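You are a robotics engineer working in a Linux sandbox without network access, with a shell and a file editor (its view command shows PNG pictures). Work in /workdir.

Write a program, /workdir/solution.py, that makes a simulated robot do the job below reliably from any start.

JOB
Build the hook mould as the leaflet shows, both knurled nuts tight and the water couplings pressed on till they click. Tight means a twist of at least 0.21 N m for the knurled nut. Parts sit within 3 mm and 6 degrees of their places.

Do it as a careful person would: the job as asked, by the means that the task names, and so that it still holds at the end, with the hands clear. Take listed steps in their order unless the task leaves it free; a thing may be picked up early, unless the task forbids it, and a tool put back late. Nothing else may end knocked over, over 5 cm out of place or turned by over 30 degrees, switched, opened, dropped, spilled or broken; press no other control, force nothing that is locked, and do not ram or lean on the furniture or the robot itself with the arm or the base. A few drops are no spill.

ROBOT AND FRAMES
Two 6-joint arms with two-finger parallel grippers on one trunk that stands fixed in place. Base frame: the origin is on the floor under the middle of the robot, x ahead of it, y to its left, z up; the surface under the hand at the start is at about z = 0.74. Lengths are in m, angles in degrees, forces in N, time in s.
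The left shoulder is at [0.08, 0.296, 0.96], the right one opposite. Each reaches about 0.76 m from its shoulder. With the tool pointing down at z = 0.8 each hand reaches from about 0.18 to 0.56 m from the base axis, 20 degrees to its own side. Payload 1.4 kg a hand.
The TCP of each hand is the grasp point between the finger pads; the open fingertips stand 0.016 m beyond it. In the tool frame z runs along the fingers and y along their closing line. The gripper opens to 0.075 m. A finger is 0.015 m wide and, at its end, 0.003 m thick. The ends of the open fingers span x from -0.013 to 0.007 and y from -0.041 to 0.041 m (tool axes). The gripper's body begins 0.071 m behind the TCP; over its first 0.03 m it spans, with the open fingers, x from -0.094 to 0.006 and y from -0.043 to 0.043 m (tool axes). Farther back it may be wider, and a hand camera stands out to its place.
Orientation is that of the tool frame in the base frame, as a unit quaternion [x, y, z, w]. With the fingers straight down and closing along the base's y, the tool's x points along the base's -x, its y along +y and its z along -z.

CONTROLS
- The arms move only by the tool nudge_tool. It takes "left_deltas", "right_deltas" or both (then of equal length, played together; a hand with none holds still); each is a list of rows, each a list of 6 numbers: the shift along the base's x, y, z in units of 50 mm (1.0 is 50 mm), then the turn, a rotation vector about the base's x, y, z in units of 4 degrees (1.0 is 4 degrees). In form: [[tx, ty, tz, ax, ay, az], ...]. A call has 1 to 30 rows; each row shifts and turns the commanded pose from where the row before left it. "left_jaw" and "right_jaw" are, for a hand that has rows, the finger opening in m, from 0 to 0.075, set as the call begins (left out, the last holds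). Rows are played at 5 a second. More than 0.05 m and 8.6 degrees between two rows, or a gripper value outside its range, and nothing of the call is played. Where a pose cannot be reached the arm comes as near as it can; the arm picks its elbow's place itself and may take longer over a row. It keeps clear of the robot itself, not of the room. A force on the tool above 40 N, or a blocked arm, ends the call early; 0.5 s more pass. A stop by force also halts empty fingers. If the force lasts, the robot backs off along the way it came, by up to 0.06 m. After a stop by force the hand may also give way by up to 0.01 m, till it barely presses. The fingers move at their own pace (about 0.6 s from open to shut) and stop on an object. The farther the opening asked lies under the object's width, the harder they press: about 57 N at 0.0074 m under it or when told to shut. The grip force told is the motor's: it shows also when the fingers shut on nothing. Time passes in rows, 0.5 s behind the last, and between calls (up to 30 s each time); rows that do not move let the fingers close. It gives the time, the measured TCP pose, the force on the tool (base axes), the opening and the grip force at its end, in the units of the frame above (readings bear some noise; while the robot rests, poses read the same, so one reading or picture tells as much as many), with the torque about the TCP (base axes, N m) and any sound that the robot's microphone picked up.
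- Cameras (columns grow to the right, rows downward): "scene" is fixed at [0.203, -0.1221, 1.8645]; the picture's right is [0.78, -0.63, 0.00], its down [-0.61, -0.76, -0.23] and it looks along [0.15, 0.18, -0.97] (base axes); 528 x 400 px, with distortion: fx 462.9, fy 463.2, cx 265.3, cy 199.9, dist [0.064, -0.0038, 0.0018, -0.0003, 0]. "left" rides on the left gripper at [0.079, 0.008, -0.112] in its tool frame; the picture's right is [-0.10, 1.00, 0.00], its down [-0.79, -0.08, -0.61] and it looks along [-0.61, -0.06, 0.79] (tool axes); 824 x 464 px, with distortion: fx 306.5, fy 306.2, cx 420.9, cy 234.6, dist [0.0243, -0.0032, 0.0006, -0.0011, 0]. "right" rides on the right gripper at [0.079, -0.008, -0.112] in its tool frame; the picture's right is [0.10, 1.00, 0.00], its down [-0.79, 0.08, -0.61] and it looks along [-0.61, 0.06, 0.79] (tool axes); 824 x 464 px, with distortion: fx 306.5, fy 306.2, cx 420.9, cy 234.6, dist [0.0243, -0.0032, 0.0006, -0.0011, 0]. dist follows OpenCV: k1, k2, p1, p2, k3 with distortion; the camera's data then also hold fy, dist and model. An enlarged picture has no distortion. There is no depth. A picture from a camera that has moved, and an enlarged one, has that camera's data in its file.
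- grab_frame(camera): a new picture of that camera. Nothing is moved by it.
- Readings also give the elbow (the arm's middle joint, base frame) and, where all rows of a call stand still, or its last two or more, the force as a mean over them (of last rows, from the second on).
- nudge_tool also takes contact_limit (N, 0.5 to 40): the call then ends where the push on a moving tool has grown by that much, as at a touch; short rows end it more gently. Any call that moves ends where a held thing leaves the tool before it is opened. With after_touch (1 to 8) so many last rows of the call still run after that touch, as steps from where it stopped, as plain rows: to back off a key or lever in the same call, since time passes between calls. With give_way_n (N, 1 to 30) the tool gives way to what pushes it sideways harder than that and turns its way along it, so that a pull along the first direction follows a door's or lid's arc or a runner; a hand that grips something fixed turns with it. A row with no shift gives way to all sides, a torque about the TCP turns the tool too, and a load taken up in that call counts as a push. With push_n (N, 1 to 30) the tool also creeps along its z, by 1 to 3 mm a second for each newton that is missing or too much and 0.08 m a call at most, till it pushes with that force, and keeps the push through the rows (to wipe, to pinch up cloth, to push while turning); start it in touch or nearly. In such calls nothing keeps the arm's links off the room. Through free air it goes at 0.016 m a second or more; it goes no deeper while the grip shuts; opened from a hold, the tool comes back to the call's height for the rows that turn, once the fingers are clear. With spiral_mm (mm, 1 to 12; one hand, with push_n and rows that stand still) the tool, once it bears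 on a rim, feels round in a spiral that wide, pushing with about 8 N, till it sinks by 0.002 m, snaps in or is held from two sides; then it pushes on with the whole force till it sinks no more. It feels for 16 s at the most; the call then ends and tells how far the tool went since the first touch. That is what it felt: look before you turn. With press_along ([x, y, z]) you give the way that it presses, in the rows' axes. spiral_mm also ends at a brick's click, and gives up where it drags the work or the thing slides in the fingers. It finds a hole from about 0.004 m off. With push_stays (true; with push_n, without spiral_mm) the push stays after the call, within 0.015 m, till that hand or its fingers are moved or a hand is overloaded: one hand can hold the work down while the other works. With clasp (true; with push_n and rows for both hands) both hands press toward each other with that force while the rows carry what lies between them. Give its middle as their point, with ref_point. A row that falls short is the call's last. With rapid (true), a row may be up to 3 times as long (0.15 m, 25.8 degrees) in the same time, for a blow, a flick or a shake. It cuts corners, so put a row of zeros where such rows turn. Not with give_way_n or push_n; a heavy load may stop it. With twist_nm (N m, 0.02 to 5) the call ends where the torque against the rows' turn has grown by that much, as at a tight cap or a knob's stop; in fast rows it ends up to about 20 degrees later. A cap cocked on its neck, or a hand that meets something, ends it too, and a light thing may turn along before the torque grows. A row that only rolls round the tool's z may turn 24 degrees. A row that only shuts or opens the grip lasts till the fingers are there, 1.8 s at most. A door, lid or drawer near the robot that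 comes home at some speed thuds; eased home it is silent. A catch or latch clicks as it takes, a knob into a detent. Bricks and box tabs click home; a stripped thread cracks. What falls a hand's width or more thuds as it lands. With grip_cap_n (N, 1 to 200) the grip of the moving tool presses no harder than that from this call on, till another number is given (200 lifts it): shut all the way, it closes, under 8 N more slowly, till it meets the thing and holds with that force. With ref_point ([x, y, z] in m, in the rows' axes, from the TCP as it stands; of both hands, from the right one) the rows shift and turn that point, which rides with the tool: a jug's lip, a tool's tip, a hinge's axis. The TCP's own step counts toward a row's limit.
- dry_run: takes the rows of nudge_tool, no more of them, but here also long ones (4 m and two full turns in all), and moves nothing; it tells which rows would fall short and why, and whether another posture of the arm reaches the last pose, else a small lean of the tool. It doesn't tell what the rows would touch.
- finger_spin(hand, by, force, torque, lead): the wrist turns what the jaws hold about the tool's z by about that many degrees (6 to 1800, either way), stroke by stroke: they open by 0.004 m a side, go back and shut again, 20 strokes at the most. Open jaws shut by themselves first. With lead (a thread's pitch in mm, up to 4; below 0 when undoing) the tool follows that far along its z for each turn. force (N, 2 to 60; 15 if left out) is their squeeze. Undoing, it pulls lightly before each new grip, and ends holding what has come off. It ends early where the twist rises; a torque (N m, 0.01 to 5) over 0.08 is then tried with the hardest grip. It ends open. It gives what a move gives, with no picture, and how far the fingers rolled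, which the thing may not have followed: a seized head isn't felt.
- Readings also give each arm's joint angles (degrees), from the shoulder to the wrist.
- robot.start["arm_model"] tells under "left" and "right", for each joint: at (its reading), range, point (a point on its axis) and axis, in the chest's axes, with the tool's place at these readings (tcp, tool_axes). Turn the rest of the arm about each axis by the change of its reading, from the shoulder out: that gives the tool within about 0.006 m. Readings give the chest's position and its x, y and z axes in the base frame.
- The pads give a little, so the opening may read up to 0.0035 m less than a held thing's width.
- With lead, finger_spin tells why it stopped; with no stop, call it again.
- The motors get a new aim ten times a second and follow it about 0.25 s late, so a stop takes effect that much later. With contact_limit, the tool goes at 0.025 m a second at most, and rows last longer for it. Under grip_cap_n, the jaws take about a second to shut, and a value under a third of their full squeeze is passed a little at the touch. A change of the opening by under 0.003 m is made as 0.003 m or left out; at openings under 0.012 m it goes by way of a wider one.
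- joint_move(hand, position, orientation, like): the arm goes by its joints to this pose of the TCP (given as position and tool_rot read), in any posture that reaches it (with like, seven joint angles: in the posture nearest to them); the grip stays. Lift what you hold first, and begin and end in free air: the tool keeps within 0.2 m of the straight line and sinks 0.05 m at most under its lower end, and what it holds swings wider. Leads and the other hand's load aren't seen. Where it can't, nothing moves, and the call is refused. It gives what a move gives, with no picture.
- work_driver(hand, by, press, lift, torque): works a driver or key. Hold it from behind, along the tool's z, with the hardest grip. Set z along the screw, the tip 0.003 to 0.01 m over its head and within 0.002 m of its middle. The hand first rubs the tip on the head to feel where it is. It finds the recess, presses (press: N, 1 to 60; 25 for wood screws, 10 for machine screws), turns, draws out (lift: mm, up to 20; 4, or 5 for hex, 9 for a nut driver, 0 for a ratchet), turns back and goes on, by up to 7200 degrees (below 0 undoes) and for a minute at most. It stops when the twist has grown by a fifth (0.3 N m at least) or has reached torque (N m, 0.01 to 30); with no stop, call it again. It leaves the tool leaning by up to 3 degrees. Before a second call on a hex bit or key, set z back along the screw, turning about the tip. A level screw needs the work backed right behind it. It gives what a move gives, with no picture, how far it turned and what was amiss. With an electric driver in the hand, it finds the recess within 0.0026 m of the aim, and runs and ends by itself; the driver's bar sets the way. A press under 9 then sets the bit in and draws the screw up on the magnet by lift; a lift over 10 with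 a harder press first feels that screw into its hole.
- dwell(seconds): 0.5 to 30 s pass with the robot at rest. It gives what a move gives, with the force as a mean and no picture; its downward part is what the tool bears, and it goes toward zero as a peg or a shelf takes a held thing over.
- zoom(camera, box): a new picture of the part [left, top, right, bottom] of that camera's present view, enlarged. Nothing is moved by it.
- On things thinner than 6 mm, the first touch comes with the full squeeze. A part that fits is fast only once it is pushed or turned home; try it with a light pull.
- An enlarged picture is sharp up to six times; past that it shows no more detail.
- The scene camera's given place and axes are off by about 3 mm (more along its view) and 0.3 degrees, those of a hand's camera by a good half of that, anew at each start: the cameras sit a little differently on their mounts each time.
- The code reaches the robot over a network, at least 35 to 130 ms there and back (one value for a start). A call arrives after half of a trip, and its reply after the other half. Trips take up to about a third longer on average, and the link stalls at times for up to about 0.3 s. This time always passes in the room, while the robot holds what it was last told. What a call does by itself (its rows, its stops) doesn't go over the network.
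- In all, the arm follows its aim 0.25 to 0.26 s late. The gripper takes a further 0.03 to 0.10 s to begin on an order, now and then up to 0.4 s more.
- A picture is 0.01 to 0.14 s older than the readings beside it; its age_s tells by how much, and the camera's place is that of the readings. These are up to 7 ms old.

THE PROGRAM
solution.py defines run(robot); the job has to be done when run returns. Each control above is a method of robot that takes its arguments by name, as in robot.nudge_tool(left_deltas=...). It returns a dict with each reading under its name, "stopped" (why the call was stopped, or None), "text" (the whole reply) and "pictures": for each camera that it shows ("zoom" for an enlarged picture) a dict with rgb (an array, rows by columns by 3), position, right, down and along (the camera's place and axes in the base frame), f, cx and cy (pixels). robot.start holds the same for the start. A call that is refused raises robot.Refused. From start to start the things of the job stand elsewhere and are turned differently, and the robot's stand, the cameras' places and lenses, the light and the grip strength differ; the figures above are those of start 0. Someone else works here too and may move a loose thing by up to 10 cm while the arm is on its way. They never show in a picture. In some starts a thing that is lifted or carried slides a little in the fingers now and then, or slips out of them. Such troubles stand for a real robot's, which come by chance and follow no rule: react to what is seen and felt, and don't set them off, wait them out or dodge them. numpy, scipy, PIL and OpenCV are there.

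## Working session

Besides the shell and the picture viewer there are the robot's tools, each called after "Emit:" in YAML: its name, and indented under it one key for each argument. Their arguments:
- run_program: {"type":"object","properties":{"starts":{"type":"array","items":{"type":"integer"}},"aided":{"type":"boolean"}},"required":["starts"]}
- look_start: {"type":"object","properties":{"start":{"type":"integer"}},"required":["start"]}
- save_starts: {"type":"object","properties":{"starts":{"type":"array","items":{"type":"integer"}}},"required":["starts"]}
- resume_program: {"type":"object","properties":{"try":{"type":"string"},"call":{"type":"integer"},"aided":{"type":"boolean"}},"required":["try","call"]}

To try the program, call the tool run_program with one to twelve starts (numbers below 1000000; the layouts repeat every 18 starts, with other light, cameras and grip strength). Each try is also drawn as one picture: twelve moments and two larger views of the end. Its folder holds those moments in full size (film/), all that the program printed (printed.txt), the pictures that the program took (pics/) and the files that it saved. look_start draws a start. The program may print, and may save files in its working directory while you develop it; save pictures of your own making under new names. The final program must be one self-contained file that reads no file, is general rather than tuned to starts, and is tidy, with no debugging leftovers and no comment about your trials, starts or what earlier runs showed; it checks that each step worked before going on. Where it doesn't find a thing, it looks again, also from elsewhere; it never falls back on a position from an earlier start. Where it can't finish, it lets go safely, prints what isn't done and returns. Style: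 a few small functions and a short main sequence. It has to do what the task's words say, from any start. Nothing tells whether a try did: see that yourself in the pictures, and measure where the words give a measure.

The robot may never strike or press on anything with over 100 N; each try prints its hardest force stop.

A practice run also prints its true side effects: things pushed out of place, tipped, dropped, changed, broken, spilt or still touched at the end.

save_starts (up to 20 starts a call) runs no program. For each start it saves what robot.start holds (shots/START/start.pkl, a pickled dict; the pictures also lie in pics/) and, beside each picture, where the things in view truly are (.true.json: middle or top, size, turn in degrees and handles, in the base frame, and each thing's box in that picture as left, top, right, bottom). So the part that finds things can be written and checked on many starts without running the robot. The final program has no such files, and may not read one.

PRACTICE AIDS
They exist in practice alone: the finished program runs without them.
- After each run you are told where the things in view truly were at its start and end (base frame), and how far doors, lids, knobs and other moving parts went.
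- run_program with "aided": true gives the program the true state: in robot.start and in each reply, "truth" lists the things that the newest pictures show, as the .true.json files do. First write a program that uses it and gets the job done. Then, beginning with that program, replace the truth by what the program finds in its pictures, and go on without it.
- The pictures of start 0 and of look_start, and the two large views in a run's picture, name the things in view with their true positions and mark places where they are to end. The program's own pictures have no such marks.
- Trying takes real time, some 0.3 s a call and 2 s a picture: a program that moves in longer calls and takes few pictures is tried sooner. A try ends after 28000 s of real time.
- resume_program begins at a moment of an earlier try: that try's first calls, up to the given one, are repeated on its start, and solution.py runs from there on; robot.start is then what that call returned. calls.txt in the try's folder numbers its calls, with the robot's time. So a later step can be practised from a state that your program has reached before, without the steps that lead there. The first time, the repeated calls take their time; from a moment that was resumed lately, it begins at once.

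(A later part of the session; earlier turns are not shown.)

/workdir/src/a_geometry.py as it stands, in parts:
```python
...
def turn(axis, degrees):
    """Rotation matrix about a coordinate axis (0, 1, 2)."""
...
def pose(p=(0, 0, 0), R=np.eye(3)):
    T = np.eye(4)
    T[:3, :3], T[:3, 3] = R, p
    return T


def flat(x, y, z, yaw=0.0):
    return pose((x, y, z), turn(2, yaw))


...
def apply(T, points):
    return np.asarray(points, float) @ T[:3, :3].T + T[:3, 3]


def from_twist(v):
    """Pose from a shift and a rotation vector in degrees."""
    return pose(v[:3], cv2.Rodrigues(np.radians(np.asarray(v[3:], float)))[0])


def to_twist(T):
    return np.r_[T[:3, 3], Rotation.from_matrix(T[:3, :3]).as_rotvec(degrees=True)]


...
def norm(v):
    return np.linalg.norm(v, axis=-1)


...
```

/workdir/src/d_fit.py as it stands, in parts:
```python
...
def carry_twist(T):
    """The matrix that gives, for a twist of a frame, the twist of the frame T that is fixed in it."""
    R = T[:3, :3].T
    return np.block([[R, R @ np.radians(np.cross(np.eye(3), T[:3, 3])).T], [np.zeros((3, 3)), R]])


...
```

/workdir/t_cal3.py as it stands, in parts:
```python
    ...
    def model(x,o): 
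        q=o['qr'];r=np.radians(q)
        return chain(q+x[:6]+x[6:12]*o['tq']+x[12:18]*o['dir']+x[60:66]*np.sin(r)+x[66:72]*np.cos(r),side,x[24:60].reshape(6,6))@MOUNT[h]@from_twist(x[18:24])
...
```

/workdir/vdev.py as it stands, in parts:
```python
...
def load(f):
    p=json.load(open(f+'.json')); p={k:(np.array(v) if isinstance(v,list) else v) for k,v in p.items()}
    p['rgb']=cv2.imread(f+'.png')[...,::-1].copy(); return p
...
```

```bash
cd /workdir && cat shapes_dev.py vdev.py kin.py dev.py
```

```text
D=dict(bl=262,bw=80,bh=14,px=106,pr=6,pz=83,tr=5.2,tz=96.5,ttr=4,gx=49,gr=4,gz=38,gtz=42,gtr=2.2,dy=19,dr=2.5,dz=20,
 sl=30,sw=56,sh=30,shr=6.6,sdy=19,sdr=3.1,
 el=176,ew=50,eh=10,ehr=4.5,e1=23,e2=63,ey=8.5,er=2,ez=52,
 kl=242,kw=56,kh=16,kf=10,k1=29,k2=69,kpl=37,kpw=49,kml=15,khr=6.6,ker=2.6,
 il=36,iw=48,ih=16,ix=-6.2,iy=-8.3,ir=2.5,
 rl=14,rw=48,rh=16,rg=2,
 cl=242,cw=56,ch=12,chr=6.6,cmr=6.6,cx=58,cr=3.6,cz=20,ctr=2,
 nr=14.7,nz=2,nh=14,nhr=5.2,ncr=10,
 ur=11,uz=11,uh=27.5,ut=29.5,utr=9,usr=6,uhr=1.5,
 gR=23,gh=10,gi=11.7,
 spr=8,sp0=1.3,sp1=17.7,spi=5.6,
 qr=8.5,qh=16,qhr=4,qcr=7,qch=19,qtr=3.6,qth=34,
 wl=38,wh=20,whr=7)
HOOK=[(-13.6,16.5),(-3.6,20.8),(5.8,15.8),(7.3,8),(2.4,4.2),(0.3,7),(3.4,10),(2.4,14),(-3.6,16.9),(-10.2,14.3),(-10.2,-3.3),(12.5,-9),(14.3,-13),(13,-17.8),(-12.5,-20.8),(-15.3,-18.5)]
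def make(Shape,rectangle,d):
    globals().update(d)
    S={}
    s=S['base']=Shape().box(bl,bw,bh)
    for k in (-1,1):
        s.rod(k*px,0,pr,bh,pz,[bh]).rod(k*px,0,tr,pz,tz).circle(k*px,0,ttr,98)
        s.rod(k*gx,0,gr,bh,gz,[bh]).circle(k*gx,0,gtr,gtz).rod(k*px,k*dy,dr,bh,dz)
    S['spacer']=Shape().box(sl,sw,sh).circle(0,0,shr,sh).circle(0,sdy,sdr,sh).circle(0,-sdy,sdr,sh)
    s=S['ejector']=Shape().box(el,ew,eh)
    for k in (-1,1):
        s.circle(k*gx,0,ehr,eh).rod(k*e1,-k*ey,er,eh,ez).rod(k*e2,-k*ey,er,eh,ez)
    s=S['pocket']=Shape().block(-kl/2,kl/2,-kw/2,kw/2,0,kf).frame(kl,kw,0,kh)
    pk=[(-k2,kpl),(-k1,kpl),(0,kml),(k1,kpl),(k2,kpl)]
    xs=[-kl/2]+[x+i*l/2 for x,l in pk for i in (-1,1)]+[kl/2]
    for x,l in pk: s.outline(rectangle(x,l,kpw),kh).outline(rectangle(x,l,kpw),kf)
    for a,b in zip(xs[::2],xs[1::2]): s.block(a,b,-kw/2,kw/2,kf,kh)
    for k in (-1,1):
        s.block(-kl/2,kl/2,k*kpw/2,k*kw/2,kf,kh).circle(k*px,0,khr,kh).circle(k*e1,-k*ey,ker,kf).circle(k*e2,-k*ey,ker,kf)
    S['insert']=Shape().box(il,iw,ih).circle(ix,iy,ir,ih).outline(HOOK,ih).outline([(-9.7,-12),(9,-12),(9,-15),(-9.7,-15)],ih)
    S['runner']=Shape().box(rl,rw,rh).line((-7,rg,rh),(7,rg,rh)).line((-7,-rg,rh),(7,-rg,rh))
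    s=S['cover']=Shape().box(cl,cw,ch).circle(0,0,cmr,ch)
    for k in (-1,1): s.circle(k*px,0,chr,ch).rod(k*cx,0,cr,ch,cz,[ch]).circle(k*cx,0,ctr,22)
    S['nut']=Shape().rod(0,0,nr,nz,nh,[nz,nh]).rod(0,0,ncr,0,nz).circle(0,0,nhr,nh)
    S['bush']=Shape().rod(0,0,ur,uz,uh,[uz,uh]).rod(0,0,usr,0,uz,[0]).circle(0,0,utr,ut).circle(0,0,uhr,ut-2)
    S['ring']=Shape().rod(0,0,gR,0,gh,[0,gh]).circle(0,0,gi,gh)
    S['spring']=Shape().rod(0,0,spr,sp0,sp1,[sp0,sp1]).circle(0,0,spi,sp1)
    S['coupling']=Shape().rod(0,0,qr,0,qh,[0,qh]).circle(0,0,qhr,0).rod(0,0,qcr,qh,qch,[qch]).rod(0,0,qtr,qch,qth,[qth])
    S['wood']=Shape().box(wl,wl,wh).circle(0,0,whr,wh)
    return S
import sys,json,pickle,glob,time
exec(open('/workdir/src/a_geometry.py').read())
import shapes_dev
SHAPES=shapes_dev.make(Shape,rectangle,shapes_dev.D)
exec(open('/workdir/src/d_fit.py').read())
np.set_printoptions(precision=2,suppress=True,linewidth=200)
NAMES={'mould base':'base','spacer block':'spacer','return spring':'spring','ejector plate':'ejector','pocket plate':'pocket','cavity insert':'insert','runner bar':'runner','cover plate':'cover','sprue bush':'bush','locating ring':'ring','knurled nut':'nut'}
def truth(i):
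    return [Body(NAMES[t['name']],flat(t['centre'][0]*1e3,t['centre'][1]*1e3,TABLE,t['yaw'])) for t in json.load(open(f'/workdir/shots/{i%18}/pics/000_scene.true.json'))['things']]
def load(f):
    p=json.load(open(f+'.json')); p={k:(np.array(v) if isinstance(v,list) else v) for k,v in p.items()}
    p['rgb']=cv2.imread(f+'.png')[...,::-1].copy(); return p
def cam_pose(p):
    U,_,V=np.linalg.svd(np.array([p['right'],p['down'],p['along']]).T); return pose(np.array(p['position'])*1e3,U@V)
def draw(view,bodies,others=(),s=2,box=None):
    im=cv2.resize(view.rgb[...,::-1],None,fx=s,fy=s,interpolation=cv2.INTER_CUBIC)
    e=Edges(view,bodies,Solids([*bodies,*others]))
    if len(e.uv):
        sure=e.search(2).match(0.8)[2]
        for u,k in zip(e.uv,sure): cv2.circle(im,tuple(np.round(((u+.5)*s-.5)*8).astype(int)),8,(0,255,0) if k>0.5 else (255,0,255),-1,cv2.LINE_AA,3)
    if box is not None: im=im[box[1]*s:box[3]*s,box[0]*s:box[2]*s]
    return im
def shift_search(view,bodies,others=(),R=40,rolls=(-6,-4,-2,0,2,4,6)):
    gx,gy=view.gx,view.gy; xx=(gx*gx).sum(2);yy=(gy*gy).sum(2);xy=(gx*gy).sum(2);m=xx+yy+60
    B=cv2.GaussianBlur((xx-yy)/m,(0,0),1.5);C=cv2.GaussianBlur(2*xy/m,(0,0),1.5)
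    B=np.pad(B,R);C=np.pad(C,R);T0=view.eye.pose;best=(-1,None)
    for r in rolls:
        view.eye.pose=T0@pose(R=turn(2,r)); e=Edges(view,bodies,Solids([*bodies,*others])); S=np.zeros((2*R+1,2*R+1))
        for (u,v),(nx,ny),w in zip(e.uv.round().astype(int),e.normal,e.weight): S+=w*((nx*nx-ny*ny)*B[v:v+2*R+1,u:u+2*R+1]+2*nx*ny*C[v:v+2*R+1,u:u+2*R+1])
        j,i=np.unravel_index(S.argmax(),S.shape)
        if S.max()>best[0]:
            c=e.uv.mean(0) if len(e.uv) else view.centre
            a=np.r_[(c-view.centre)/view.f,1];b=np.r_[(c+(i-R,j-R)-view.centre)/view.f,1]
            best=(S.max(),view.eye.pose@pose(R=Rotation.align_vectors([a],[b])[0].as_matrix()))
    view.eye.pose=best[1]
def read_pose(r,h): return pose(np.array(r[h+'_position'])*1e3,Rotation.from_quat(r[h+'_tool_rot']).as_matrix())
FD=dict(tx0=-5,tx1=6,tz=15.5,to=2.6,ti=0,kz=-9,ko=7,bz=-44,bo=20,bx=-45,bz2=-22,bi=1,kx=6,bx1=6)
def finger_shape(gap,grow=0.0,d=FD):
    s=Shape(); g=grow
    for k in (-1,1):
        y=lambda v:k*(gap/2+v)
        s.solid([(x,y(t),16+g) for x in (-5-g,7+g) for t in (-g,3+g)]+[(x,y(t),-9) for x in (-30-g,7+g) for t in (-g,7+g)])
        s.solid([(x,y(t),-9) for x in (-30-g,7+g) for t in (-g,7+g)]+[(x,y(t),-44) for x in (-72-g,7+g) for t in (-g,21+g)])
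        s.block(-94-g,7+g,y(-g),y(21+g),-60,-43)
    s.block(-94-g,7+g,-43-g,43+g,-101,-54+g)
    return s
def finger_edges(gap,d=FD):
    s=Shape().block(0,1,0,1,-300,-299)
    for k in (-1,1):
        y=lambda v:k*(gap/2+v)
        s.line((d['tx1'],y(d['to']),d['tz']-1.5),(d['kx'],y(d['ko']),d['kz']),(d['bx1'],y(d['bo']),d['bz']))
        s.line((d['tx1'],y(d['to']*.8),d['tz']),(d['tx1'],y(d['to']*.2),d['tz']))
        s.line((d['tx1']-1,y(d['ti']),d['tz']),(d['tx0'],y(d['ti']),d['tz']),(d['bx'],y(d['bi']),d['bz2']))
    return s
import numpy as np
from scipy.spatial.transform import Rotation as Rot
def Rx(a): c,s=np.cos(np.radians(a)),np.sin(np.radians(a)); return np.array([[1,0,0],[0,c,-s],[0,s,c]])
def Ry(a): c,s=np.cos(np.radians(a)),np.sin(np.radians(a)); return np.array([[c,0,s],[0,1,0],[-s,0,c]])
def Rz(a): c,s=np.cos(np.radians(a)),np.sin(np.radians(a)); return np.array([[c,-s,0],[s,c,0],[0,0,1]])
def pose(R=np.eye(3),p=(0,0,0)):
    T=np.eye(4);T[:3,:3]=R;T[:3,3]=p;return T
def inv(T): return pose(T[:3,:3].T,-T[:3,:3].T@T[:3,3])
SIDE={'left':1,'right':-1}
DOWN=Ry(180)
def frames(q,side):
    """q: azimuth(+z), shoulder, elbow, pitch, yaw, roll (own convention)"""
    T1=pose(Rz(q[0]),(0.06,0.3*side,0.96))
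    T2=T1@pose(Ry(q[1]),(0.02,0,0))
    T3=T2@pose(Ry(q[2]-13.76),(0,0,0.264))
    T4=T3@pose(Ry(q[3]+13.76),(0,0,0.2522))
    T5=T4@pose(Rx(q[4]),(0,0,0.074))
    T6=T5@pose(Rz(q[5]))
    return T1,T2,T3,T4,T5,T6,T6@pose(p=(0.044,0,0.1663))
def fk(q,side): return frames(q,side)[-1]
LO=np.array([-148,-88,2,-88,-88,-118.]);HI=np.array([148,118,175,88,88,118.])
def ik(T,side):
    R=T[:3,:3];W=T[:3,3]-R@[0.044,0,0.1663]-[0.06,0.3*side,0.96]
    az=np.degrees(np.arctan2(W[1],W[0])); M=Rz(-az)@R
    pitch=np.degrees(np.arctan2(M[0,2],M[2,2]))%360
    yaw=-np.degrees(np.arcsin(np.clip(M[1,2],-1,1)))
    roll=np.degrees(np.arctan2(M[1,0],M[1,1]))
    r=np.hypot(W[0],W[1])-0.02-0.074*np.sin(np.radians(pitch)); h=W[2]-0.074*np.cos(np.radians(pitch))
    d=np.hypot(r,h); c=(d*d-0.264**2-0.2522**2)/(2*0.264*0.2522)
    if abs(c)>1: return None
    e=np.arccos(c); sh=np.degrees(np.arctan2(r,h)-np.arctan2(0.2522*np.sin(e),0.264+0.2522*np.cos(e)))
    el=np.degrees(e)+13.76
    return np.array([az,sh,el,pitch-sh-el,yaw,roll])
def margin(T,side):
    q=ik(T,side)
    if q is None: return -99
    lo=LO.copy();lo[2]=13.76+10
    return min((q-lo).min(),(HI-q).min())
def read_pose(r,h): return pose(Rot.from_quat(r[h+'_tool_rot']).as_matrix(),r[h+'_position'])
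if __name__=='__main__':
    import pickle
    np.set_printoptions(precision=2,suppress=True,linewidth=200)
    for i in (0,5,12):
        s=pickle.load(open(f'shots/{i}/start.pkl','rb'))
        for h in SIDE:
            T=read_pose(s,h);q=ik(T,SIDE[h]);print(h,q,s[h+'_joint angles'],np.abs(fk(q,SIDE[h])-T).max())
import numpy as np, cv2, time, os, sys, pickle
from kin import *
CAM={'left':None,'right':None}
def cam_pose(pic): return pose(np.array([pic['right'],pic['down'],pic['along']]).T,pic['position'])
def proj(pic,P,T=None):
    T=cam_pose(pic) if T is None else T
    d=(np.array(P)-T[:3,3])@T[:3,:3]; x=d[...,0]/d[...,2]; y=d[...,1]/d[...,2]
    k=pic.get('dist',[0]*5); r2=x*x+y*y; s=1+k[0]*r2+k[1]*r2*r2
    xd=x*s+2*k[2]*x*y+k[3]*(r2+2*x*x); yd=y*s+k[2]*(r2+2*y*y)+2*k[3]*x*y
    return np.stack([pic['f']*xd+pic['cx'],pic.get('fy',pic['f'])*yd+pic['cy']],-1)
class Arm:
    def __init__(s,robot,h):
        s.r=robot;s.h=h;s.side=SIDE[h];s.T=read_pose(robot.start,h);s.last=robot.start;s.log=[]
    def go(s,T,joint=True,**kw):
        rows=[]
        if joint:
            q0,q1=ik(s.T,s.side),ik(T,s.side)
            n=1
            while True:
                Ts=[s.T]+[fk(q0+(q1-q0)*k/n,s.side) for k in range(1,n+1)]
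                rows=[list((b[:3,3]-a[:3,3])/0.05)+list(Rot.from_matrix(b[:3,:3]@a[:3,:3].T).as_rotvec(degrees=True)/4) for a,b in zip(Ts,Ts[1:])]
                a=np.array(rows)
                if np.linalg.norm(a[:,:3],axis=1).max()<0.9 and np.linalg.norm(a[:,3:],axis=1).max()<2.05: break
                n+=1
        else:
            dp=T[:3,3]-s.T[:3,3]; dr=Rot.from_matrix(T[:3,:3]@s.T[:3,:3].T).as_rotvec(degrees=True)
            n=int(max(1,np.ceil(np.linalg.norm(dp)/0.035),np.ceil(np.linalg.norm(dr)/8)))
            rows=[list(dp/n/0.05)+list(dr/n/4)]*n
        for i in range(0,len(rows),30):
            o=s.r.nudge_tool(**{s.h+'_deltas':rows[i:i+30]},**kw)
            if o['stopped']: print(o['stopped'])
        s.T=T;s.last=o
        return o
    def snap(s,tag=''):
        p=s.r.grab_frame(camera=s.h)['pictures'][s.h]
        s.log.append(dict(pic=p,cmd=s.T.copy(),read=read_pose(s.last,s.h),hand=s.h,gap=s.last[s.h+'_finger_gap'],q=s.last[s.h+'_joint angles'],tag=tag))
        return p
def zoom_at(robot,cam,pic,P,k=6):
    u=proj(pic,P);H,W=pic['rgb'].shape[:2];w=W/k/2;h=H/k/2
    u=np.clip(u,[w,h],[W-w,H-h])
    return robot.zoom(camera=cam,box=[int(u[0]-w),int(u[1]-h),int(u[0]+w),int(u[1]+h)])['pictures']['zoom']
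```

View /workdir/start0/pics/000_scene.png

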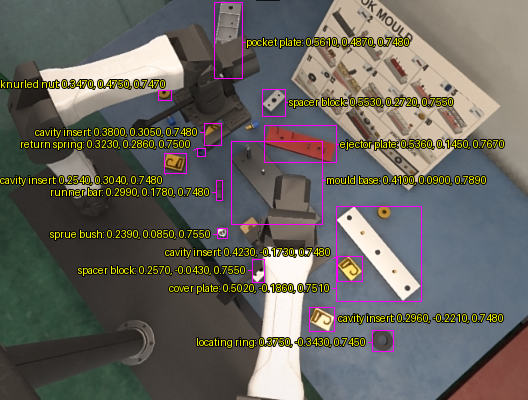

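View /workdir/start0/pics/000_right.png

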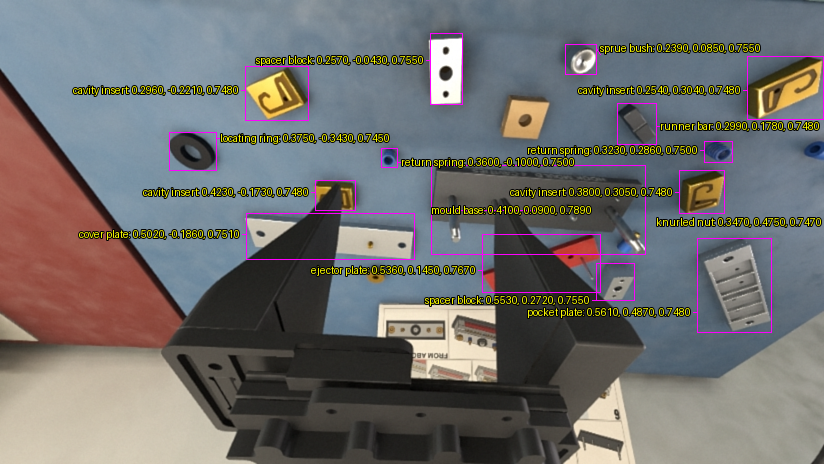

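```bash
cd /workdir && ls runs tmp pics; cat t_cal3.py t_mount2.py t_dims.py; cat reach.py
```

```text
pics:

runs:
002_start4
003_start12
004_start12
005_start12
007_start14
008_start14
009_start14
010_start12
010_start14
010_start5
011_start12
011_start30

tmp:
cal.pkl
scenes0.png
scenes1.png
sets.pkl
z.png
z12.png
z14.png
exec(open('t_cal2.py').read().split('SIG=')[0])
AX=[2,1,1,1,0,2]
def chain(q,side,E):
    T=pose((60,300*side,960));L=[(0,0,0),(20,0,0),(0,0,264),(0,0,252.2),(0,0,74),(0,0,0)];z=[0,0,-13.76,13.76,0,0]
    for j in range(6): T=T@pose(L[j])@from_twist(E[j])@pose(R=turn(AX[j],q[j]+z[j]))
    return T@pose((44,0,166.3))
for st,(out,_) in res.items():
  for h in ('left','right'):
    O=[o for o in out if o['h']==h];side=kin.SIDE[h]
    for o in O: o['qr']=ikmm(o['read'],side);o['tq']=torques(o['qr'],side)
    prev=None
    for o in O: o['dir']=np.sign(o['qr']-prev['qr']) if prev else np.zeros(6); prev=o
    k=0
    for o in O:
        if o['tag']=='rep': o['dir']=-(1-2*(k%2))*np.array([1,1,-1,1,1,1]);k+=1
        if o['tag'] in('shut','half'): o['dir']=np.array([1,1,-1,1,1,1])
    def model(x,o): 
        q=o['qr'];r=np.radians(q)
        return chain(q+x[:6]+x[6:12]*o['tq']+x[12:18]*o['dir']+x[60:66]*np.sin(r)+x[66:72]*np.cos(r),side,x[24:60].reshape(6,6))@MOUNT[h]@from_twist(x[18:24])
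    def err(x): return np.array([to_twist(inv(model(x,o)@inv(MOUNT[h]))@o['true']@inv(MOUNT[h])) for o in O])
    for name,geo,ecc in (('plain',[.01]*6,.001),('len',[2,2,2,.01,.01,.01],.001),('ecc',[.01]*6,1),('all',[2,2,2,1,1,1],1)):
        SIG=np.r_[[3]*6,[.3]*6,[.2]*6,[1.5,1.5,1.5,.2,.2,.2],geo*6,[ecc]*12]
        s=least_squares(lambda y:np.r_[(err(y*SIG)/[.4,.4,.3,.08,.08,.06]).ravel(),y],np.zeros(72),loss='soft_l1',max_nfev=12);x=s.x*SIG
        print(st,h,name,'rms',err(x).std(0),'med',np.median(np.abs(err(x)),0)*1.48)
        if name=='plain': print('      off',x[:6],'g',x[6:12],'b',x[12:18],'cam',x[18:24])
        if st==12 and h=='right' and name=='plain':
            for o,e in zip(O,err(x)):
                if np.abs(e[:3]).max()>2.5: print('     ',o['idx'],e,o['qr'].round(),round(o['share'],2))
from vdev import *
from mont import mont
ids=list(range(18))+[18,19,22,28,1000,1001]
ims=[]
MOUNT={'left':from_twist([79,7.75,-112,-28.41,-31.36,91.78]),'right':from_twist([79,-7.75,-112,-30.56,-27.74,81.13])}
for h in ('left','right'):
    A=[];out=[]
    for i in ids:
        s=pickle.load(open(f'shots/{i}/start.pkl','rb'));p=s['pictures'][h]
        eye=Body('cam',MOUNT[h].copy());v=View(p,eye);f=Body('f',np.eye(4),finger_edges(s[h+'_finger_gap']*1e3))
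        r=fit([v],[f],[Hint(eye,[2,2,2,.2,.2,.2])],reaches=(10,6,4,3))
        out.append(np.r_[eye.pose[:3,3]-MOUNT[h][:3,3],(inv(read_pose(s,h))@cam_pose(p))[:3,3]-MOUNT[h][:3,3],r.share[f]])
        A.append(p['rgb'].astype(float))
    out=np.array(out);print(h,out[:8],out.mean(0),out.std(0),np.corrcoef(out[:,:6].T)[:3,3:].diagonal(),sep='\n')
    ims.append(cv2.resize(np.median(A,0)[160:400,180:680,::-1].astype(np.uint8),None,fx=1.58,fy=1.58))
mont(ims,'tmp/z.png',2,790)
from vdev import *
from mont import mont
sets=[]
for st,fs in ((12,sorted(glob.glob('runs/005_start12/pics/*zoom.png'))),(14,sorted(glob.glob('runs/009_start14/pics/*zoom.png'))[:7])):
    ps=[load(f[:-4]) for f in fs]; eye=Body('cam',cam_pose(ps[0])); V=[View(p,eye) for p in ps]; B=truth(st)
    T0=eye.pose.copy()
    shift_search(V[0],B,rolls=(0,))
    hints=[Hint(eye,[4,4,6,.4,.4,.4],T0)]+[Hint(b,[.4,.4,.01,.01,.01,.4]) for b in B]
    r=fit(V,B,hints,reaches=(16,10,6,4,3))
    print(to_twist(inv(T0)@eye.pose),[(b.kind,round(r.share[b],2)) for b in B])
    sets.append((st,ps,eye.pose,[(b.kind,b.pose) for b in B]))
    mont([draw(v,B,s=1) for v in V][:9],f'tmp/z{st}.png',3,528)
pickle.dump(sets,open('tmp/sets.pkl','wb'))
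from kin import *
import json
for i in range(18):
    T=json.load(open(f'shots/{i}/pics/000_scene.true.json'))['things']
    o=[]
    for t in T[1:]:
        n=t['name'];c=np.array(t['centre']);c[2]=0.757
        best={}
        for side in (1,-1):
          for tilt in sorted(range(-45,46,5),key=abs):
            if 'plate' in n: opts=[(a,0) for a in (0,180)]
            elif n in('cavity insert','spacer block','runner bar'): opts=[(a,0) for a in (0,90,180,270)]
            else: opts=[(a,0) for a in range(0,360,15)]
            ok=False
            for a,off in opts:
                R=Rz(t['yaw']+a)@Ry(-tilt)@DOWN
                if tilt>40: continue
                if all(margin(pose(R,c+[0,0,dz]),side)>2 for dz in (0,0.05)): ok=True;break
            if ok: best[side]=tilt;break
        b=min(best.values(),key=abs) if best else 'X'
        if b!=0: o.append(f"{n[:5]}({c[0]:.2f},{c[1]:.2f}) {b}")
    print(i,' | '.join(o))
```

```bash
cd /workdir && cat t_cal2.py | head -30; python3 - <<'E'
import pickle
s=pickle.load(open('shots/0/start.pkl','rb'))
print([k for k in s]); print(s['text'][:1500]); print({k:(v if k!='rgb' else 0) for k,v in s['pictures']['left'].items()})
E
cat runs/011_start12/calls.txt | tail -3; cat mont.py
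```

```text
from vdev import *
import kin
res=pickle.load(open('tmp/cal.pkl','rb'))
def mm(T): T=T.copy();T[:3,3]*=1e3;return T
def ikmm(T,side): T=T.copy();T[:3,3]/=1e3;return kin.ik(T,side)
MOUNT={'left':from_twist([79,7.75,-112,-28.41,-31.36,91.78]),'right':from_twist([79,-7.75,-112,-30.56,-27.74,81.13])}
def torques(q,side):
    F=[mm(T) for T in kin.frames(q,side)]
    masses=[(F[1],(0,0,130),1.2),(F[2],(0,0,130),1.0),(F[3],(0,0,50),0.45),(F[4],(0,0,30),0.4),(F[5],(0,0,90),0.5)]
    ax=[2,1,1,1,0,2];t=np.zeros(6)
    for j in range(6):
        for k,(T,c,m) in enumerate(masses):
            if k+1>=j: t[j]+=np.cross(apply(T,c)-F[j][:3,3],[0,0,-9.81*m])@F[j][:3,ax[j]]/1e3
    return t
def model(x,o,use):
    side=kin.SIDE[o['h']];q=o['qr']
    dq=x[:6].copy()
    if 'g' in use: dq=dq+x[18:24]*o['tq']
    if 'b' in use: dq=dq+x[24:30]*o['dir']
    if 's' in use: dq=dq+x[30:36]*(q-o['q0'])/50
    if 'B' in use: dq=dq+x[36:42]*np.tanh(o['tq']/0.05)
    B=pose((60,300*side,960))
    return B@from_twist(x[6:12])@inv(B)@mm(kin.fk(q+dq,side))@MOUNT[o['h']]@from_twist(x[12:18])
SIG=np.r_[[3]*6,[2,2,2,.3,.3,.01],[1.5,1.5,1.5,.2,.2,.2],[1]*6,[1]*6,[1]*6,[1]*6]
for st,(out,_) in res.items():
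  for h in ('left','right'):
    O=[o for o in out if o['h']==h];side=kin.SIDE[h]
    d=np.array([np.r_[o['given'][:3,3]-(o['read']@MOUNT[h])[:3,3]] for o in O])
    for o in O: o['qr']=ikmm(o['read'],side);o['tq']=torques(o['qr'],side);o['lag']=ikmm(o['cmd'],side)-o['qr'];o['q0']=np.array([0,20,90,70,0,0])
    prev=None
['stopped', 'text', 'time_s', 'left_position', 'left_tool_rot', 'left_ft_force', 'left_moment', 'left_finger_gap', 'left_gripper_force', 'left_joint angles', 'left_elbow', 'right_position', 'right_tool_rot', 'right_ft_force', 'right_moment', 'right_finger_gap', 'right_gripper_force', 'right_joint angles', 'right_elbow', 'chest position', 'chest axes', 'pictures', 'arm_model']
time_s: 0.0
left_position: [0.3181, 0.2332, 0.9932]
left_tool_rot: [-0.001, 1.0, -0.001, -0.001]
left_ft_force: [1.2, 0.4, 0.0]
left_moment: [-0.01, 0.01, -0.02]
left_finger_gap: 0.0749
left_gripper_force: 0.1
left_joint angles: [12.4, 8.3, 0.0, 92.7, 79.1, 89.9, 12.4]
left_elbow: [0.1169, 0.2879, 1.2211]
right_position: [0.2653, -0.0662, 0.9937]
right_tool_rot: [-0.003, 1.0, 0.0, 0.002]
right_ft_force: [-0.4, -0.5, -0.1]
right_moment: [0.03, -0.03, 0.05]
right_finger_gap: 0.0749
right_gripper_force: 0.1
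right_joint angles: [43.2, 15.3, 0.0, 84.0, 80.5, 90.1, 43.0]
right_elbow: [0.125, -0.239, 1.2151]
chest position: [-0.0001, 0.0001, 0.96]
chest axes: [[1.0, 0.0004, 0.0], [-0.0004, 1.0, 0.0], [0.0, 0.0, 1.0]]
{'position': array([0.2404, 0.2405, 1.1051]), 'right': array([ 0.097 ,  0.9952, -0.0026]), 'down': array([ 0.7888, -0.0753,  0.61  ]), 'along': array([ 0.6069, -0.0612, -0.7924]), 'f': 306.5, 'cx': 420.9, 'cy': 234.6, 'fy': 306.2, 'dist': array([ 0.0243, -0.0032,  0.0006, -0.0011,  0.    ]), 'model': 'radial', 'age_s': 0.041, 'rgb': 0}
86 78.1 s nudge_tool
87 79.0 s nudge_tool
88 79.1 s dry_run
import cv2,numpy as np,sys
def mont(files,out,cols=3,w=528):
    ims=[]
    for f in files:
        im=cv2.imread(f) if isinstance(f,str) else f
        if im.shape[1]!=w: im=cv2.resize(im,(w,int(round(im.shape[0]*w/im.shape[1]))),interpolation=cv2.INTER_AREA)
        if isinstance(f,str): cv2.putText(im,f.split('/')[-1][:-4],(3,12),0,0.4,(0,255,255),1)
        ims.append(im)
    h=max(i.shape[0] for i in ims)
    ims=[np.pad(i,((0,h-i.shape[0]),(0,0),(0,0))) for i in ims]
    while len(ims)%cols: ims.append(np.zeros_like(ims[0]))
    cv2.imwrite(out,np.vstack([np.hstack(ims[i:i+cols]) for i in range(0,len(ims),cols)]))
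if __name__=='__main__':
    mont(sys.argv[4:],sys.argv[1],int(sys.argv[2]),int(sys.argv[3]))
```

```bash
cd /workdir && cat > src/c_arm.py <<'E'
# ---------------------------------------------------------------- arms

LINKS = ((0, 0, 0), (20, 0, 0), (0, 0, 264), (0, 0, 252.2), (0, 0, 74), (0, 0, 0))
AXES = (2, 1, 1, 1, 0, 2)
BENT = np.array([0, 0, -13.76, 13.76, 0, 0])
LOW, HIGH = np.array([[-148, -88, 20, -88, -88, -118], [148, 118, 175, 88, 88, 118]])
TCP = pose((44, 0, 166.3))
DOWN = pose(R=turn(1, 180))
MOUNTS = {"left": (79, 7.75, -112, -28.41, -31.36, 91.78), "right": (79, -7.75, -112, -30.56, -27.74, 81.13)}


def chain(q, errors=np.zeros((8, 6))):
    """The frames from the shoulder to the TCP, each followed by a small error twist."""
    frames = [from_twist(errors[0])]
    for link, axis, angle, error in zip(LINKS, AXES, q + BENT, errors[1:]):
        frames.append(frames[-1] @ pose(link, turn(axis, angle)) @ from_twist(error))
    return frames + [frames[-1] @ TCP @ from_twist(errors[7])]


def solve(T):
    """Joint angles for TCP poses relative to the shoulder; out of reach gives a straight elbow."""
    R = T[..., :3, :3]
    x, y, z = np.moveaxis(T[..., :3, 3] - R @ TCP[:3, 3], -1, 0)
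    swing = np.arctan2(y, x)
    c, s = np.cos(swing)[..., None], np.sin(swing)[..., None]
    out, side = c * R[..., 0, :] + s * R[..., 1, :], c * R[..., 1, :] - s * R[..., 0, :]
    pitch = np.arctan2(out[..., 2], R[..., 2, 2]) % (2 * np.pi)
    r, h = np.hypot(x, y) - 20 - 74 * np.sin(pitch), z - 74 * np.cos(pitch)
    bend = np.arccos(np.clip((r * r + h * h - 264 ** 2 - 252.2 ** 2) / (2 * 264 * 252.2), -1, 1))
    lift = np.arctan2(r, h) - np.arctan2(252.2 * np.sin(bend), 264 + 252.2 * np.cos(bend))
    wrist = pitch - lift - bend, -np.arcsin(side[..., 2].clip(-1, 1)), np.arctan2(side[..., 0], side[..., 1])
    return np.degrees(np.stack((swing, lift, bend, *wrist), -1)) - BENT


def margin(q):
    return np.minimum(q - LOW, HIGH - q).min(-1)


class Kinematics:
    """Where the hand truly is for given joint readings; a Kalman filter learns the arm's errors."""

    def __init__(self, side):
        self.shoulder = pose((60, 300 * side, 960))
        sizes = np.tile([1.5, 1.5, 1.5, 0.1, 0.1, 0.1], (9, 1))
        sizes[0, :2], sizes[7], sizes[8] = 20, (2.5, 2.5, 2.5, 0.5, 0.7, 0.5), 0.7
        self.offsets = [6 * (j + 1) + 3 + axis for j, axis in enumerate(AXES)]
        sizes.flat[self.offsets] = 2.5
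        self.errors, self.doubt = np.zeros(54), np.diag(sizes.ravel() ** 2)

    @staticmethod
    def loads(q):
        """How much the hand's weight bends each joint."""
        frames = chain(q)
        hand = apply(frames[6], (0, 0, 50))
        return np.array([np.cross(F[:3, axis], F[:3, 3] - hand)[2] for F, axis in zip(frames[1:], AXES)]) / 300

    def frames(self, q):
        return [self.shoulder @ F for F in chain(q + self.errors[48:] * self.loads(q), self.errors[:48].reshape(8, 6))]

    def tool(self, q):
        return self.frames(q)[-1]

    def roughly(self, T):
        """Joint readings for one or many tool poses, good to a degree."""
        stand, tool = self.shoulder @ from_twist(self.errors[:6]), from_twist(self.errors[42:48])
        return solve(inv(stand) @ T @ inv(tool)) - self.errors[self.offsets]

    def joints(self, T):
        q = goal = self.roughly(T)
        for _ in range(3):
            q = q + goal - self.roughly(self.tool(q))
        return q

    def slope(self, q):
        frames = self.frames(q)
        H = np.hstack([carry_twist(inv(F) @ frames[-1]) for F in frames])
        return np.c_[H, H[:, self.offsets] * self.loads(q)]

    def covariance(self, q):
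        H = self.slope(q)
        return H @ self.doubt @ H.T

    def loosen(self, motion):
        """Play in the gears makes the errors drift as the joints move."""
        self.doubt[self.offsets, self.offsets] += np.minimum(np.abs(motion), 0.05) ** 2 + 1e-4 * np.abs(motion)

    def learn(self, q, T, covariance):
        """Take in a tool pose and its covariance that were fitted with this filter's own as a prior."""
        H, prior = self.slope(q), self.covariance(q)
        gain = self.doubt @ H.T @ np.linalg.inv(prior)
        for _ in range(3):
            self.errors += gain @ to_twist(inv(self.tool(q)) @ T)
        self.doubt -= gain @ (prior - covariance) @ gain.T


class Arm:
    def __init__(self, robot, name):
        self.robot, self.name, self.side = robot, name, 1 if name == "left" else -1
        self.model, self.mount = Kinematics(self.side), from_twist(MOUNTS[name])
        self.q = None
        self.note(robot.start)
        self.aim = self.q

    def note(self, reply):
        R = Rotation.from_quat(reply[self.name + "_tool_rot"]).as_matrix()
        q = solve(inv(self.model.shoulder) @ pose(np.multiply(reply[self.name + "_position"], 1000), R))
        if self.q is not None:
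            self.model.loosen(q - self.q)
        self.q, self.gap, self.reply = q, 1000 * reply[self.name + "_finger_gap"], reply

    def play(self, path, step=40, jaw=None, rest=0, **options):
        """Move the aim through joint waypoints, in rows of at most `step` mm."""
        poses = [chain(self.aim)[-1]]
        for a, b in zip([self.aim, *path], path):
            n = int(np.ceil(max(np.abs(b - a) @ (9, 9, 8, 4.5, 3.5, 1) / step / 1.5, 1)))
            while True:
                leg = [chain(a + (b - a) * k / n)[-1] for k in range(n + 1)]
                if max(max(norm(r[:3]) * 50 / step, norm(r[3:]) * 4 / min(8.4, step / 3)) for r in rows_between(leg)) <= 1:
                    break
                n += 1
            poses += leg[1:]
        rows = rows_between(poses + poses[-1:] * rest)
        if jaw is not None:
            options[self.name + "_jaw"] = float(np.clip(jaw, 0, 75)) / 1000
        for i in range(0, len(rows), 30):
            self.note(self.robot.nudge_tool(**{self.name + "_deltas": rows[i:i + 30]}, **options))
            if self.reply["stopped"]:
                self.aim = self.q
                return False
        self.aim = path[-1] if len(path) else self.aim
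        return True


def rows_between(poses):
    return [[*(b[:3, 3] - a[:3, 3]) / 50, *to_twist(b @ inv(a))[3:] / 4] for a, b in zip(poses, poses[1:])]


E
cat > solution.py <<'E'
import os
os.environ['OMP_NUM_THREADS']=os.environ['OPENBLAS_NUM_THREADS']='1'
import pickle
for f in ('a_geometry','d_fit','c_arm'): exec(open(f'/workdir/src/{f}.py').read())
def run(robot):
    arms=[Arm(robot,n) for n in ('left','right')]
    park=lambda a:np.array([30*a.side,-20,75,85,0,0.])
    arms[1].play([park(arms[1])],jaw=0)
    log=[]
    for a in arms:
        s=a.side
        for x,y,yaw in ((250,90,0),(250,370,0),(380,390,0),(420,330,80),(430,220,-90),(380,110,0)):
            q=a.model.joints(flat(x,y*s,1000,yaw*s)@DOWN)
            if not a.play([q],jaw=0): print(a.name,x,y,a.reply['stopped'])
            p=robot.grab_frame(camera=a.name)['pictures'][a.name]
            log.append(dict(hand=a.name,q=a.q,aim=a.aim,gap=a.gap,pic={k:v for k,v in p.items() if k!='rgb'}))
        a.play([park(a)])
    robot.grab_frame(camera='scene')
    pickle.dump(log,open('log.pkl','wb'))
E
python3 - <<'E'
exec(open('solution.py').read())
np.set_printoptions(precision=1,suppress=True)
m=Kinematics(1)
for x,y,yaw in ((250,90,0),(250,370,0),(380,390,0),(420,330,80),(430,220,-90),(380,110,0)):
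    T=flat(x,y,1000,yaw)@DOWN;q=m.joints(T);print(q,margin(q),np.abs(m.tool(q)-T).max())
E
```

```text
[-41.9   9.4  89.9  80.7  -0.  -41.9] 7.251550656933773 2.842170943040401e-14
[ 16.7  -5.9 105.7  80.3   0.   16.7] 7.7313104115163185 2.842170943040401e-14
[13.9 23.6 71.4 85.   0.  13.9] 3.0058968802815116 5.684341886080802e-14
[ 11.3  23.6  71.4  85.   -0.  -68.7] 3.014354932745178 5.684341886080802e-14
[-18.5  27.6  65.6  86.8   0.   71.5] 1.1703176111879685 6.595623923447044e-17
[-27.6  33.5  56.5  90.   -0.  -27.6] -2.0338936263198093 2.842170943040401e-14
```

```bash
cd /workdir && sed -i 's/flat(x,y\*s,1000,yaw\*s)/flat(x,y*s,980,yaw*s)/; s/(380,110,0)/(360,110,0)/' solution.py && python3 - <<'E'
exec(open('solution.py').read())
np.set_printoptions(precision=1,suppress=True)
m=Kinematics(1)
for x,y,yaw in ((250,90,0),(250,370,0),(380,390,0),(420,330,80),(430,220,-90),(360,110,0)):
    T=flat(x,y,980,yaw)@DOWN;q=m.joints(T);print(q,margin(q))
E
```

```text
[-41.9   9.2  94.6  76.2  -0.  -41.9] 11.828863393974444
[ 16.7  -6.1 110.3  75.7   0.   16.7] 12.263643258009608
[13.9 23.  76.8 80.2  0.  13.9] 7.809569579477483
[ 11.3  23.   76.8  80.2  -0.  -68.7] 7.817411320954079
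[-18.5  26.9  71.3  81.9   0.   71.5] 6.124724500320767
[-28.9  27.6  70.2  82.2  -0.  -28.9] 5.783110292290758
```

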